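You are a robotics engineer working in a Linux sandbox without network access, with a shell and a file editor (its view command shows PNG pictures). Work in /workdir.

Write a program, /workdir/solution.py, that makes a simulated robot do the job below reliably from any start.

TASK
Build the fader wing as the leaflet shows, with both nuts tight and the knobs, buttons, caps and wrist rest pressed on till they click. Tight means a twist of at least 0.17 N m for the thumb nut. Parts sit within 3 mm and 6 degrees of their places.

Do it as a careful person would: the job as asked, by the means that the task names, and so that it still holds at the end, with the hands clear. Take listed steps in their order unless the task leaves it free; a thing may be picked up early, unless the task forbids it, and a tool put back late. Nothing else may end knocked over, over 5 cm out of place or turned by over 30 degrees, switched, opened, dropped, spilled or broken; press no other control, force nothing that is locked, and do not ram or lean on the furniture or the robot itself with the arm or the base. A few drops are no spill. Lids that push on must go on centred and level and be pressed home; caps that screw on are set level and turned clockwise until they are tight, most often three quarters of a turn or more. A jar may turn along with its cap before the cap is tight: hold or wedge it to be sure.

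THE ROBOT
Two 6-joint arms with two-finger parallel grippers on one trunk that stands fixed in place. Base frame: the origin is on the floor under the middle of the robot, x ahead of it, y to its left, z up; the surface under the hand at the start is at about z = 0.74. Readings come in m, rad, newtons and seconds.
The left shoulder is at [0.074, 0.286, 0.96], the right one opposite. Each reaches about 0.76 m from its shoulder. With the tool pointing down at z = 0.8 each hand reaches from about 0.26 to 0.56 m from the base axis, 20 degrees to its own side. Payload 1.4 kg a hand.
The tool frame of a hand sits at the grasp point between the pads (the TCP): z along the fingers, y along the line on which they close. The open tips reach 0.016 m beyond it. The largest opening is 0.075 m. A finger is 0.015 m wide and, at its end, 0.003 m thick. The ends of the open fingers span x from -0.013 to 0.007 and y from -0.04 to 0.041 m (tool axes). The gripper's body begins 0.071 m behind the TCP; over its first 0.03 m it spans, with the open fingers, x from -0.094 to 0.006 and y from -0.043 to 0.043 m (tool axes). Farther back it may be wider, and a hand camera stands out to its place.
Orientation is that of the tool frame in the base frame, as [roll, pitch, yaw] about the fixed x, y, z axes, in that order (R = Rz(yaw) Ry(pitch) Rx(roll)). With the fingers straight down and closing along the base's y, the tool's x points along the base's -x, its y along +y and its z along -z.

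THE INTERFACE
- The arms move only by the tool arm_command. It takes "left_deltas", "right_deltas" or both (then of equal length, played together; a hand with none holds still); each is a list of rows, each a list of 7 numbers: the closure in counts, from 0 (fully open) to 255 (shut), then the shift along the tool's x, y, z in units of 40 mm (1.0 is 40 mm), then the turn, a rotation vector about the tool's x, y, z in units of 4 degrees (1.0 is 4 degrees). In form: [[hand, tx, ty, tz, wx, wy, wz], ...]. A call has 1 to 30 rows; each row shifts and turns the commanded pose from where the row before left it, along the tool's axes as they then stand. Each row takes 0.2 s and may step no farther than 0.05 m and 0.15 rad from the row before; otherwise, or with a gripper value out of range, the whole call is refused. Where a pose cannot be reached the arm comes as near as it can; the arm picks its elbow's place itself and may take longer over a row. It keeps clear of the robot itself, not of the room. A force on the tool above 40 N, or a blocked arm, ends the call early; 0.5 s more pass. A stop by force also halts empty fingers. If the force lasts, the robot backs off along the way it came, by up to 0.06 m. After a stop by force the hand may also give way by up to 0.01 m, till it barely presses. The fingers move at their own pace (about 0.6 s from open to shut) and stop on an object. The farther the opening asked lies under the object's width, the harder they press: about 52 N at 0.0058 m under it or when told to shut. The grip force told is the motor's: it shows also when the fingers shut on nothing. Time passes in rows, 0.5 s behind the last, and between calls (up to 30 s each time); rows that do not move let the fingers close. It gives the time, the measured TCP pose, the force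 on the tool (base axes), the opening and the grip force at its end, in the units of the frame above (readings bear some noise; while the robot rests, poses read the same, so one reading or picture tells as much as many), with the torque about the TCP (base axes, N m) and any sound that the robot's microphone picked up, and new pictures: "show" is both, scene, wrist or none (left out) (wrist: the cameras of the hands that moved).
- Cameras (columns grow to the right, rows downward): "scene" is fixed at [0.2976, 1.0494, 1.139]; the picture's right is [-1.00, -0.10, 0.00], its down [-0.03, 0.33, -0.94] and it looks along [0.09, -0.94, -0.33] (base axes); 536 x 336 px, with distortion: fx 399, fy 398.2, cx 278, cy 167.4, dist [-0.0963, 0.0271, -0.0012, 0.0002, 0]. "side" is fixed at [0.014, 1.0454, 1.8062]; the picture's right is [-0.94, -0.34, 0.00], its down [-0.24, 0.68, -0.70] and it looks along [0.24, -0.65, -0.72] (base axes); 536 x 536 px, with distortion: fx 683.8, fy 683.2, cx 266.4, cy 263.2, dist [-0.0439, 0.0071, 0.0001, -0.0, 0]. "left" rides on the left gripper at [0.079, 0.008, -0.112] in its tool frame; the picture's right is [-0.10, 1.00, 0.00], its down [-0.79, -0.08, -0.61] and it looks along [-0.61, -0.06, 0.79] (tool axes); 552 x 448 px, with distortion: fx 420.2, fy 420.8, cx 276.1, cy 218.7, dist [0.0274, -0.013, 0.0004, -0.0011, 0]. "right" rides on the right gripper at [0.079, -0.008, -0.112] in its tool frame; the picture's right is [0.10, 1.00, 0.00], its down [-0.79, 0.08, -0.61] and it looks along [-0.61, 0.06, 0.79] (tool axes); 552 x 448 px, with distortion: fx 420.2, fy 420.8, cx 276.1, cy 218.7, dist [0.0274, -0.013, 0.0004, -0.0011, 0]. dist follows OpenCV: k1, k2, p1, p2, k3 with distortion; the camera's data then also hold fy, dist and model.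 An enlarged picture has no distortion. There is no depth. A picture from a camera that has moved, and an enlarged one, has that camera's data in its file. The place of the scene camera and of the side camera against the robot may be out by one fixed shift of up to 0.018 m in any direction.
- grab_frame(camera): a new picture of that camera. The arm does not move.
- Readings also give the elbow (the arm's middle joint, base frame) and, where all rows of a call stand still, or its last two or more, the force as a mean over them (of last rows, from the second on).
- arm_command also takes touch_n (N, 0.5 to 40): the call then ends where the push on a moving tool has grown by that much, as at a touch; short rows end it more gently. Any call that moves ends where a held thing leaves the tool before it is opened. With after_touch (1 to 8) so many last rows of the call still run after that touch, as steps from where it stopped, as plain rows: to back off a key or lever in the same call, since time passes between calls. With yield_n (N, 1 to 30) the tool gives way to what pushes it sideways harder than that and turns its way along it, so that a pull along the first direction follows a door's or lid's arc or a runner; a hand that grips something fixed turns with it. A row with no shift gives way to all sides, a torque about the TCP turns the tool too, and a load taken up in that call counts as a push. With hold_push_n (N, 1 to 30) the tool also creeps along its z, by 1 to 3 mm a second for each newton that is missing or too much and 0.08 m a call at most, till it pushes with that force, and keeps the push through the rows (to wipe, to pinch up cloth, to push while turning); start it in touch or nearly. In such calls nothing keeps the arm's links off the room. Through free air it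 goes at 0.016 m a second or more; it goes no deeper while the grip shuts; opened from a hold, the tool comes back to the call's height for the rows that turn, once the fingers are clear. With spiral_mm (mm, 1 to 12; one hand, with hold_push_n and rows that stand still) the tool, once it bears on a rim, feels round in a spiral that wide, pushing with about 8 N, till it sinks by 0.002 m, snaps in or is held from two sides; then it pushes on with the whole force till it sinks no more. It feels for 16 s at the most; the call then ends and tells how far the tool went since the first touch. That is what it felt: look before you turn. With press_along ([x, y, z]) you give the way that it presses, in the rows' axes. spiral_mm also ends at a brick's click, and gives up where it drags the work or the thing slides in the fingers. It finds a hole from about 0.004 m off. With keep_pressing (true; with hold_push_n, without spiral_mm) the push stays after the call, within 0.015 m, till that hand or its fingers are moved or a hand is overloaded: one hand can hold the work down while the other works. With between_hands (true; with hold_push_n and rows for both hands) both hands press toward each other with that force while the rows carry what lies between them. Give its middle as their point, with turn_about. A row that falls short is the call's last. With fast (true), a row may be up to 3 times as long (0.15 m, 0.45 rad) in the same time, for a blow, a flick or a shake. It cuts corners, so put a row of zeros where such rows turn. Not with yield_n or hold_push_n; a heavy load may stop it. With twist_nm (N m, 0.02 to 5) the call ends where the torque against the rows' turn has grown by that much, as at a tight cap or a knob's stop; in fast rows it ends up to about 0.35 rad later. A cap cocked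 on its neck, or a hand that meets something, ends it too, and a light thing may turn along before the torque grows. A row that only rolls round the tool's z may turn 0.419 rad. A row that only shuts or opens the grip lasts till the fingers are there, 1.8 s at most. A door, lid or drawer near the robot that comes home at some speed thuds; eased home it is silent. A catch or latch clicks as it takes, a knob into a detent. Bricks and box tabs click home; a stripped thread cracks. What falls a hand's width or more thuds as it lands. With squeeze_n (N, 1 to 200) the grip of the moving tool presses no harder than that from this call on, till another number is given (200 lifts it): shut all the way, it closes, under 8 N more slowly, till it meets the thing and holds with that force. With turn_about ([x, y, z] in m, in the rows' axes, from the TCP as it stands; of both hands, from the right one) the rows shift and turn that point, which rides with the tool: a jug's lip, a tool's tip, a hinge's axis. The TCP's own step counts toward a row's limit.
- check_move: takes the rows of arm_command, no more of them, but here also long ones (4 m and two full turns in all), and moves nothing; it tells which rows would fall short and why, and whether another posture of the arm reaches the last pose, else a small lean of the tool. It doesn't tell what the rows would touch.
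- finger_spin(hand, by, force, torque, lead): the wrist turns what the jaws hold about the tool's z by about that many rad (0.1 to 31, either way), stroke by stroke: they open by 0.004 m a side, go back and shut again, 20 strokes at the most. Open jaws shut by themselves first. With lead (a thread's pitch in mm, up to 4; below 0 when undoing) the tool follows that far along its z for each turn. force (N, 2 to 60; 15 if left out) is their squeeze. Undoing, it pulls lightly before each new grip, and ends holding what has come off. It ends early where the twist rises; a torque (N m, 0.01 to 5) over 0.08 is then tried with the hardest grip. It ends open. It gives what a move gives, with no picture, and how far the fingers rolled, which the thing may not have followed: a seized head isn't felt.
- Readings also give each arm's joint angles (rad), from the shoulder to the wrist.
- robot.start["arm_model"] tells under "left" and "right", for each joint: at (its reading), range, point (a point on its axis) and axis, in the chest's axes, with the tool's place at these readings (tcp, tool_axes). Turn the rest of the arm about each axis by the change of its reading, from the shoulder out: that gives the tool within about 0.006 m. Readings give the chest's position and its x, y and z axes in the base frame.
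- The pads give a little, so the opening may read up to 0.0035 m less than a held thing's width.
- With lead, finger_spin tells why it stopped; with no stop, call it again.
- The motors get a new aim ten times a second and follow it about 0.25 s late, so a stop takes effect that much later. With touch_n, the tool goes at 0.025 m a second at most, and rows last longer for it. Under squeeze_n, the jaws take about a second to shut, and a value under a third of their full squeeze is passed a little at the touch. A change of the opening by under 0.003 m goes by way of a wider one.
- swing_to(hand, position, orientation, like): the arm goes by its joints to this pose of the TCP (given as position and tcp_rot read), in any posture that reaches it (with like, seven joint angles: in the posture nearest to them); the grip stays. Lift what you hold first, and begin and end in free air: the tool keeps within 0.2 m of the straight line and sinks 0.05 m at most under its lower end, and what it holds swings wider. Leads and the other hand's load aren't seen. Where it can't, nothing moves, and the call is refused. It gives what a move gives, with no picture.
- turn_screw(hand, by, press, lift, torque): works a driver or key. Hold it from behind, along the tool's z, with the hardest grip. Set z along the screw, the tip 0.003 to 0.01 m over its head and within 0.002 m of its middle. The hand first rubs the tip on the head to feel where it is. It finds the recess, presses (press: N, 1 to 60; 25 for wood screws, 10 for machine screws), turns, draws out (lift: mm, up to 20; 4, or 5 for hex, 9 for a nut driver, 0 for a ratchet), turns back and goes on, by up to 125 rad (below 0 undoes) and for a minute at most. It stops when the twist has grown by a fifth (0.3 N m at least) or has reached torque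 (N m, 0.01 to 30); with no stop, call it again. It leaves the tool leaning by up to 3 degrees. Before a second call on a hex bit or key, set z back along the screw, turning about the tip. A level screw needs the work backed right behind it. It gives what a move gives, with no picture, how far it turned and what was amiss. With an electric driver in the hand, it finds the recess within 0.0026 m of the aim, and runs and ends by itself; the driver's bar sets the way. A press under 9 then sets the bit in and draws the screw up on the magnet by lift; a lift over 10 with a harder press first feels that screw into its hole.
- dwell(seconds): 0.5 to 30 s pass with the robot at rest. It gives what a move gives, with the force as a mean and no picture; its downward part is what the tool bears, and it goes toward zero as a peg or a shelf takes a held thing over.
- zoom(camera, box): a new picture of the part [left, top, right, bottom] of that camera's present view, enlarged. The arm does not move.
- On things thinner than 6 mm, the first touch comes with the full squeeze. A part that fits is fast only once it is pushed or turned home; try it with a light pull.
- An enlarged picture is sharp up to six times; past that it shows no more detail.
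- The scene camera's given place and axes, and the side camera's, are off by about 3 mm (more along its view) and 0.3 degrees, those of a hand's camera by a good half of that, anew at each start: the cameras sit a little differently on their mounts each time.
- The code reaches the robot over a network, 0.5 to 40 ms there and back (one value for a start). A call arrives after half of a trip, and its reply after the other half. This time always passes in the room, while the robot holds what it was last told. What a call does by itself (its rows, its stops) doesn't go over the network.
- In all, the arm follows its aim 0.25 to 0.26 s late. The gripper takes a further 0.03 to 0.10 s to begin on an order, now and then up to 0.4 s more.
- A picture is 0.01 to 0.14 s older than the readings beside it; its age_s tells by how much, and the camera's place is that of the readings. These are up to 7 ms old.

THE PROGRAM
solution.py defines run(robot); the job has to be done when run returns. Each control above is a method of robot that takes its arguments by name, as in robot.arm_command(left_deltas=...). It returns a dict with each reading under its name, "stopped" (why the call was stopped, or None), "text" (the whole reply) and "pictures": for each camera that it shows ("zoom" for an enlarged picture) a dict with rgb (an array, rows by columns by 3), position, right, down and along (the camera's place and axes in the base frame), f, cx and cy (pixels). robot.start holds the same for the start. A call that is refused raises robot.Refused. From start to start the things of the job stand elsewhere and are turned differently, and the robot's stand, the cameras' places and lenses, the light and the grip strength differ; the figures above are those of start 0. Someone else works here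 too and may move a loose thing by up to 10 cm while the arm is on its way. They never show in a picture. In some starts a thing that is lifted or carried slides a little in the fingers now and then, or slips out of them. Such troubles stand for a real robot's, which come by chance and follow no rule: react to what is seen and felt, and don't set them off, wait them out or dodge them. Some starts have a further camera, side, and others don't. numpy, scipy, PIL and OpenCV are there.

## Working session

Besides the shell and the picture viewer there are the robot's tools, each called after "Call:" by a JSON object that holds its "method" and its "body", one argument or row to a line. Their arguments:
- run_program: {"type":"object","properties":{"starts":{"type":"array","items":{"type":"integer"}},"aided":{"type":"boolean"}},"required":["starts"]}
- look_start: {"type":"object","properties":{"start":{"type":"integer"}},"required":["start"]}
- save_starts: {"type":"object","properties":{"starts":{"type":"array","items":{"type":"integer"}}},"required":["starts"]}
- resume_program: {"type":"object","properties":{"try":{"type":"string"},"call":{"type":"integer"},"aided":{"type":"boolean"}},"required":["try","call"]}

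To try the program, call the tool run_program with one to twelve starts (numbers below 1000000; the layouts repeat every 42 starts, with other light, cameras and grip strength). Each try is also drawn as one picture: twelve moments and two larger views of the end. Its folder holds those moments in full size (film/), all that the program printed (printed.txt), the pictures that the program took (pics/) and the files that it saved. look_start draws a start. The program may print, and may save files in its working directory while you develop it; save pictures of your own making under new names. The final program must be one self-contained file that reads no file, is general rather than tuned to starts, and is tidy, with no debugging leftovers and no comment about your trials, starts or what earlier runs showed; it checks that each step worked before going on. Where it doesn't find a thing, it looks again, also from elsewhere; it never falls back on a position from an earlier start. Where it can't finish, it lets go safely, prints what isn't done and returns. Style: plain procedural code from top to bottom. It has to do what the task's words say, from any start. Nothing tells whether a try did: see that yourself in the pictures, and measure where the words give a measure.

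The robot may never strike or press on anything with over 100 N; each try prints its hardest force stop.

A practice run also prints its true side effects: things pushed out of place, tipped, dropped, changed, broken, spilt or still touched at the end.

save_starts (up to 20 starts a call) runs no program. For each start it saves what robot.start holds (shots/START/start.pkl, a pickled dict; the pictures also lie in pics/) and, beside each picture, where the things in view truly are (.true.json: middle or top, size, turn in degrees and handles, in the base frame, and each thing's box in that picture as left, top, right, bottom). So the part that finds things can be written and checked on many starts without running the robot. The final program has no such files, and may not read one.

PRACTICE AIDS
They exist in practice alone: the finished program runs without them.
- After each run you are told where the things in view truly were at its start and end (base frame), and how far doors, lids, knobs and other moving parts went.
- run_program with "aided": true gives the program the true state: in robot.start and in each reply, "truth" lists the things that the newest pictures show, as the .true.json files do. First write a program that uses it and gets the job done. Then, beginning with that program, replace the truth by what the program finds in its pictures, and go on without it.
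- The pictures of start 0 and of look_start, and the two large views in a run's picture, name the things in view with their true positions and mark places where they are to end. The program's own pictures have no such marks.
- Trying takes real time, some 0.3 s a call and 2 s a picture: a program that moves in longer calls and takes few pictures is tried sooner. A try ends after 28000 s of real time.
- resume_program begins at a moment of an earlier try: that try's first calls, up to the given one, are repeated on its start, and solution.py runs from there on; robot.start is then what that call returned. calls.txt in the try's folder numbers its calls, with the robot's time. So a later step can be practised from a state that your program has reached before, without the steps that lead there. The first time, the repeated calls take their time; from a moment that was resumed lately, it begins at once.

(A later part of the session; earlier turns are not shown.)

View /workdir/view/a.png

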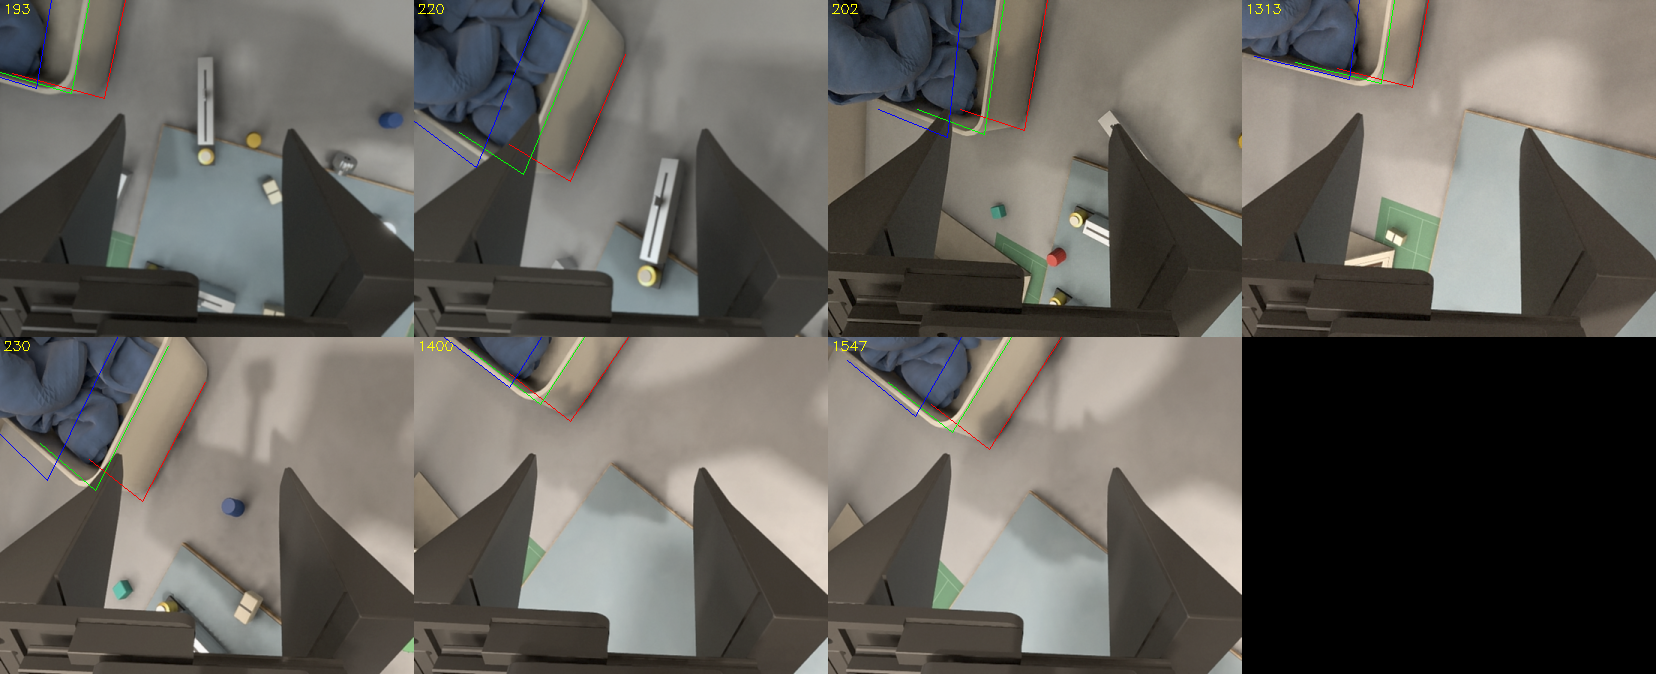

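```bash
cd /workdir && wc -l src/*.py && cat src/c_arm.py
```

```text
    82 src/a_head.py
   142 src/b_shapes.py
   257 src/c_arm.py
   190 src/d_vision.py
   165 src/e_moves.py
   360 src/f_find.py
   164 src/g_grasp.py
   590 src/h_work.py
  1950 total
# ---------------------------------------------------------------- the arms

SHOULDER, UPPER_ARM, FOREARM, WRIST = 0.02, 0.264, np.hypot(0.245, 0.06), 0.0739
FOREARM_BEND = np.arctan2(0.06, 0.245)
WRIST_TO_TCP = np.array([0.044, 0.0, 0.1663])
PAD = np.array([0.0, 0.0, 0.011])                            # where the fingertips hold a thing, from the TCP
JOINT_LOW = np.array([-2.5, -1.45, 0.42, -1.49, -1.48, -2.02])
JOINT_HIGH = np.array([2.5, 2.0, 2.9, 1.49, 1.48, 2.02])
LINK_WEIGHTS = 9.81 * np.array([0.0, 1.3, 1.0, 0.45, 0.4, 0.7])
STIFFNESS = np.array([80.0, 80.0, 80.0, 10.0, 10.0, 10.0])   # N m per rad that a motor trails its aim
FLEX = np.array([0.0, 1.7, 1.5, 11.0, 6.0, 0.0]) * 1e-3      # rad per N m that the readings miss
PLAY = np.array([2.5, 0.9, 0.9, 1.3, 1.3, 0.8]) * 1e-3       # rad that a pulling motor runs ahead of its joint
FRICTION = np.array([5.5, 10.5, 10, 11, 13, 10]) * 1e-3      # rad of lead that keeps an unloaded joint moving
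DROOP = np.array([0.0, 0.35, 0.6, 0.0, 0.0, 0.0]) * 1e-3     # rad per N m that a joint rests below its aim


def chain(joints):
    """Points on the joint axes, these axes and the tool's pose, from the arm's foot."""
    swing = turn(Z * joints[0])
    pitches = np.cumsum(joints[1:4]) - [0, FOREARM_BEND, 0]
    links = np.c_[np.sin(pitches), np.zeros(3), np.cos(pitches)] * [[UPPER_ARM], [FOREARM], [WRIST]]
    points = np.cumsum([0 * X, SHOULDER * X, *links, 0 * X], axis=0) @ swing.T
    wrist = swing @ turn(Y * pitches[2])
    axes = wrist @ turn(X * joints[4]) @ turn(Z * joints[5])
    return (points, np.array([Z, *[swing[:, 1]] * 3, wrist[:, 0], axes[:, 2]]),
            pose(axes, points[5] + axes @ WRIST_TO_TCP))


def solve_chain(tool):
    """The joint angles that give a tool pose, from the arm's foot, with the elbow up."""
    wrist = tool[:3, 3] - tool[:3, :3] @ WRIST_TO_TCP
    swing = heading(wrist)
    axes = turn(-Z * swing) @ tool[:3, :3]
    pitch = np.arctan2(axes[0, 2], axes[2, 2]) % (2 * np.pi)
    out, up = norm(wrist[:2]) - SHOULDER - WRIST * np.sin(pitch), wrist[2] - WRIST * np.cos(pitch)
    elbow = np.arccos(np.clip((out ** 2 + up ** 2 - UPPER_ARM ** 2 - FOREARM ** 2) / (2 * UPPER_ARM * FOREARM), -1, 1))
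    lean = np.arctan2(out, up) - np.arctan2(FOREARM * np.sin(elbow), UPPER_ARM + FOREARM * np.cos(elbow))
    return np.array([swing, lean, elbow + FOREARM_BEND, pitch - lean - elbow - FOREARM_BEND,
                     -np.arcsin(np.clip(axes[1, 2], -1, 1)), np.arctan2(axes[1, 0], axes[1, 1])])


def burden(joints):
    """The torque of the arm's own weight on each joint."""
    points, axes, tool = chain(joints)
    middles = np.vstack([(points[:4] + points[1:5]) / 2, points[5] + [[0, 0, 0.02], [0.015, 0, 0.08]] @ tool[:3, :3].T])
    levers = ((middles[None] - points[:, None]) * np.cross(-Z, axes)[:, None]).sum(2)
    return np.triu(levers) @ LINK_WEIGHTS


def read_pose(reply, side):
    return pose(Rotation.from_euler("xyz", reply[side + "_tcp_rot"]).as_matrix(), reply[side + "_position"])


def camera_pose(picture):
    axes = Rotation.from_matrix(np.c_[picture["right"], picture["down"], picture["along"]])
    return pose(axes.as_matrix(), picture["position"])


def new_arm(robot, side):
    start = robot.start
    mount = inv(read_pose(start, side)) @ camera_pose(start["pictures"][side])
    foot = np.add(start["chest position"], np.multiply(start["arm_model"][side]["point"][0], [1, 1, 0]))
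    arm = {"robot": robot, "side": side, "foot": foot, "lens": start["pictures"][side], "read_mount": mount,
           "mount": mount, "base": pose(position=foot), "fitted_base": pose(position=foot),
           "offsets": np.zeros(6), "sightings": [], "tcp_seen": np.zeros((0, 3)), "load": 0.0,
           "sticking": np.full((2, 6), 1.55), "closure": 0, "heard": "", "parked": False, "shunned": []}
    take_reply(arm, start)
    arm["aim"] = arm["joints"]
    return arm


def take_reply(arm, reply):
    side = arm["side"]
    arm["joints"] = solve_chain(shifted(read_pose(reply, side), -arm["foot"]))
    arm["width"] = reply[side + "_gripper_width"]
    arm["heard"] += str(reply.get("heard", ""))
    arm["reply"] = reply
    set_load(arm, arm["load"])


def set_load(arm, newtons):
    """Reckons the joints' friction, droop and bending with a weight in the hand."""
    arm["load"], torques = newtons, burden(arm["joints"])
    carried = newtons * joint_rates(arm, true_pose(arm, arm["joints"])[:3, 3])[:, 2]
    arm["friction"] = FRICTION + 1.15e-3 * np.abs(torques - carried)
    arm["droop"] = carried / STIFFNESS - DROOP * torques
    arm["bend"] = -FLEX * carried


def lost_motion(arm):
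    """How far the joints lag behind their readings by gear play and under a load."""
    return PLAY * np.tanh(2.5 * (arm["aim"] - arm["joints"] - arm["droop"]) / arm["friction"]) - arm["bend"]


def true_pose(arm, joints):
    return arm["base"] @ chain(joints + arm["offsets"] + FLEX * burden(joints))[2]


def tool_pose(arm):
    """Where the tool truly is."""
    return true_pose(arm, arm["joints"] - lost_motion(arm))


def joints_for(arm, tool):
    joints = solve_chain(inv(arm["base"]) @ tool) - arm["offsets"]
    return joints - FLEX * burden(joints)


def reach_margin(arm, tool):
    joints = joints_for(arm, tool)
    return min((joints - JOINT_LOW).min(), (JOINT_HIGH - joints).min())


def rows_through(arm, poses):
    steps = [inv(first) @ second for first, second in zip([chain(arm["aim"])[2], *poses], poses)]
    return [[arm["closure"], *np.r_[step[:3, 3] / 0.04, turn_vector(step[:3, :3]) / (4 * DEGREE)].round(9).tolist()]
            for step in steps]


def send(arm, aims, **options):
    """Aims the motors at these joint angles in turn. Tells whether the call ran to its end."""
    aims = np.clip(aims, JOINT_LOW - 0.035, JOINT_HIGH + 0.035)
    corners = [chain(aim)[2] for aim in [arm["aim"], *aims]]
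    rows = rows_through(arm, [tool for pair in zip(corners, corners[1:]) for tool in straight(*pair, 0.048, 0.145)])
    arm["aim"] = aims[-1]
    before = arm["joints"]  #dev
    for first in range(0, len(rows), 30):
        reply = arm["robot"].arm_command(**{arm["side"] + "_deltas": rows[first:first + 30]}, **options)
        take_reply(arm, reply)
        if reply["stopped"] or "out of reach" in reply["text"]:
            arm["aim"] = arm["joints"]
            renew_aim(arm, arm["joints"])
            return False
    keep("send", side=arm["side"], aims=aims, before=before, after=arm["joints"], reply={k: v for k, v in reply.items() if k.startswith(arm["side"] + "_")})  #dev
    return True


def renew_aim(arm, aim):
    """Tells the motors their aim outright: the steps from aim to aim drift, and a stop of either arm cancels them."""
    aim = np.clip(aim, JOINT_LOW - 0.035, JOINT_HIGH + 0.035)
    side, tool = arm["side"], shifted(chain(aim)[2], arm["foot"])
    with contextlib.suppress(arm["robot"].Refused):
        take_reply(arm, arm["robot"].swing_to(hand=side, position=tool[:3, 3].tolist(),
                                              orientation=Rotation.from_matrix(tool[:3, :3]).as_euler("xyz").tolist(),
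                                              like=list(arm["reply"][side + "_joint angles"])))
        arm["aim"] = aim
        note("renewed", (aim - arm["joints"]) * 1000, level=2)


def trunk_room(arm, tool, opening):
    """How far the hand is from the stand of the trunk, by the readings, which is how the robot keeps clear of it."""
    hand = hand_at(shifted(chain(joints_for(arm, tool))[2], arm["foot"]), opening)
    return hand[(hand[:, 2] < 0.865) & (np.abs(hand[:, 1]) < 0.45), 0].min(initial=1) - 0.163


def present(arm):
    return arm["joints"] - lost_motion(arm)


def at_ease(arm):
    """The aim at which no motor pulls on its joint."""
    return arm["joints"] + arm["droop"]


def drive(arm, goals, **options):
    """Takes the joints through the goals, each led by as much as its friction needs."""
    last, ways, aims = present(arm), np.zeros(6), []
    for goal in goals:
        moving = np.abs(goal - last) > 0.001
        ways, last = np.where(moving, np.sign(goal - last), ways), np.where(moving, goal, last)
        aims.append(last - arm["bend"] + arm["droop"] + ways * arm["friction"])
    return send(arm, aims + aims[-1:] * 2, **options)


def glide(arm, *goals, step=0.008):
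    """Moves the tool on straight lines through the goals."""
    legs = zip([tool_pose(arm), *goals], goals)
    return drive(arm, [joints_for(arm, tool) for leg in legs for tool in straight(*leg, step, 0.06)])


def joint_rates(arm, point):
    """For each joint, how a point that rides on the tool shifts and turns with it."""
    points, axes, _ = chain(arm["joints"] + arm["offsets"])
    return np.c_[np.cross(axes, point - carry(arm["base"], points)), axes]


def nudge(arm, change):
    """Moves joints by less than they jump when they break loose, with a short tug. Learns how hard each sticks."""
    before, ways, ease = present(arm), np.sign(change), at_ease(arm)
    cells = (ways > 0).astype(int), np.arange(6)
    send(arm, [ease + ways * arm["sticking"][cells] * arm["friction"] + 1.6 * change, ease, ease])
    short = ways * (change + before - present(arm)) / arm["friction"]
    arm["sticking"][cells] = np.clip(arm["sticking"][cells] + np.clip(short, -0.3, 0.3), 1, [3, 1.9, 3, 3, 3, 3])
    note("nudge", change * 1000, (present(arm) - before) * 1000, arm["sticking"][cells], level=2)


def line_up(arm, held, goal, tolerance, gap=0.0):
    """Nudges a frame that rides on the tool till a dip of the shoulder by the gap would bring it to the goal.

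    The tolerances are sideways, in height and in yaw. Gives the distance that is left.
    """
    sticking, misses = arm["sticking"].copy(), []
    while True:
        now = tool_pose(arm) @ held
        shift, vector = difference(now, goal)
        rates = joint_rates(arm, now[:3, 3])[:, [0, 1, 2, 5]]
        along_arc = np.eye(4) - np.outer([0, 0, 1, 0], rates[1] * [1, 1, 0, 0] / rates[1, 2])
        miss, rates = np.r_[shift, vector[2]] @ along_arc + [0, 0, gap, 0], rates @ along_arc
        note("line_up", miss * 1000, vector[:2] * 1000, level=2)
        misses.append(norm(miss[:3]))
        wrong = np.array([norm(miss[:2]), abs(miss[2]), abs(miss[3])]) > tolerance
        if not wrong.any():
            return misses[-1]
        if len(misses) > 10 or (len(misses) > 3 and min(misses[-3:]) > max(0.002, 0.75 * misses[-4])):
            arm["sticking"] = sticking
            return misses[-1]
        joints, rows = ([1, 3, 4, 5], [0, 1, 2, 3]) if wrong[1] else ([3, 4, 5], [0, 1, 3])
        change = np.zeros(6)
        change[joints] = np.linalg.lstsq(rates[joints][:, rows].T, miss[rows], rcond=0.02)[0]
        nudge(arm, np.clip(change, -0.014, 0.014) * (np.abs(change) > [0, 0, 0, 0.0006, 0.0008, tolerance[2] / 2]))


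def dip(arm, depth):
    """Lowers the hand by the shoulder alone, which keeps the other joints where they were nudged."""
    shoulder = np.eye(6)[1]
    lead = depth / -joint_rates(arm, tool_pose(arm)[:3, 3])[1, 2]
    send(arm, [at_ease(arm) + shoulder * (1.3 * arm["friction"] + lead * share) for share in (0.3, 0.6, 1, 1)])


def height_over(arm, tool):
    return (tool_pose(arm) - tool)[2, 3]


def press(arm, goal, force, sway=1.0, rows=7, pull=0 * X):
    """Presses the tool down toward a pose beneath it. A sway of 1 just shakes the wrist free of its friction."""
    goal = shifted(goal, Z * height_over(arm, goal))
    aim = joints_for(arm, goal) - arm["bend"] + arm["droop"] + arm["friction"] * [0, 1, 0, 0, 0, 0]
    aim += joint_rates(arm, carry(goal, PAD))[:, :3] @ (pull - force * Z) / STIFFNESS
    waves = np.sin(np.arange(rows)[:, None] * [1.05, 1.57, 1.57, 0.85, 1.25, 1.05] + [1.57, 0, 3.14, 0, 4.71, 0.5])
    return send(arm, [(arm["aim"] + aim) / 2, *(aim + waves * arm["friction"] * [1, 0.3, 0.3, sway, sway, sway]), aim])


def feel_round(arm):
    """Lets the tool seek an opening beneath it, in a spiral."""
    send(arm, [arm["aim"]] * 4, hold_push_n=5, spiral_mm=7, press_along=(-tool_pose(arm)[2, :3]).tolist())
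    renew_aim(arm, at_ease(arm))


def closure_for(width):
    return int(np.clip(255 * (1 - width / 0.075), 0, 255))


def set_opening(arm, width):
    arm["closure"] = closure_for(width)
    send(arm, [at_ease(arm)] * 3, squeeze_n=200)
```

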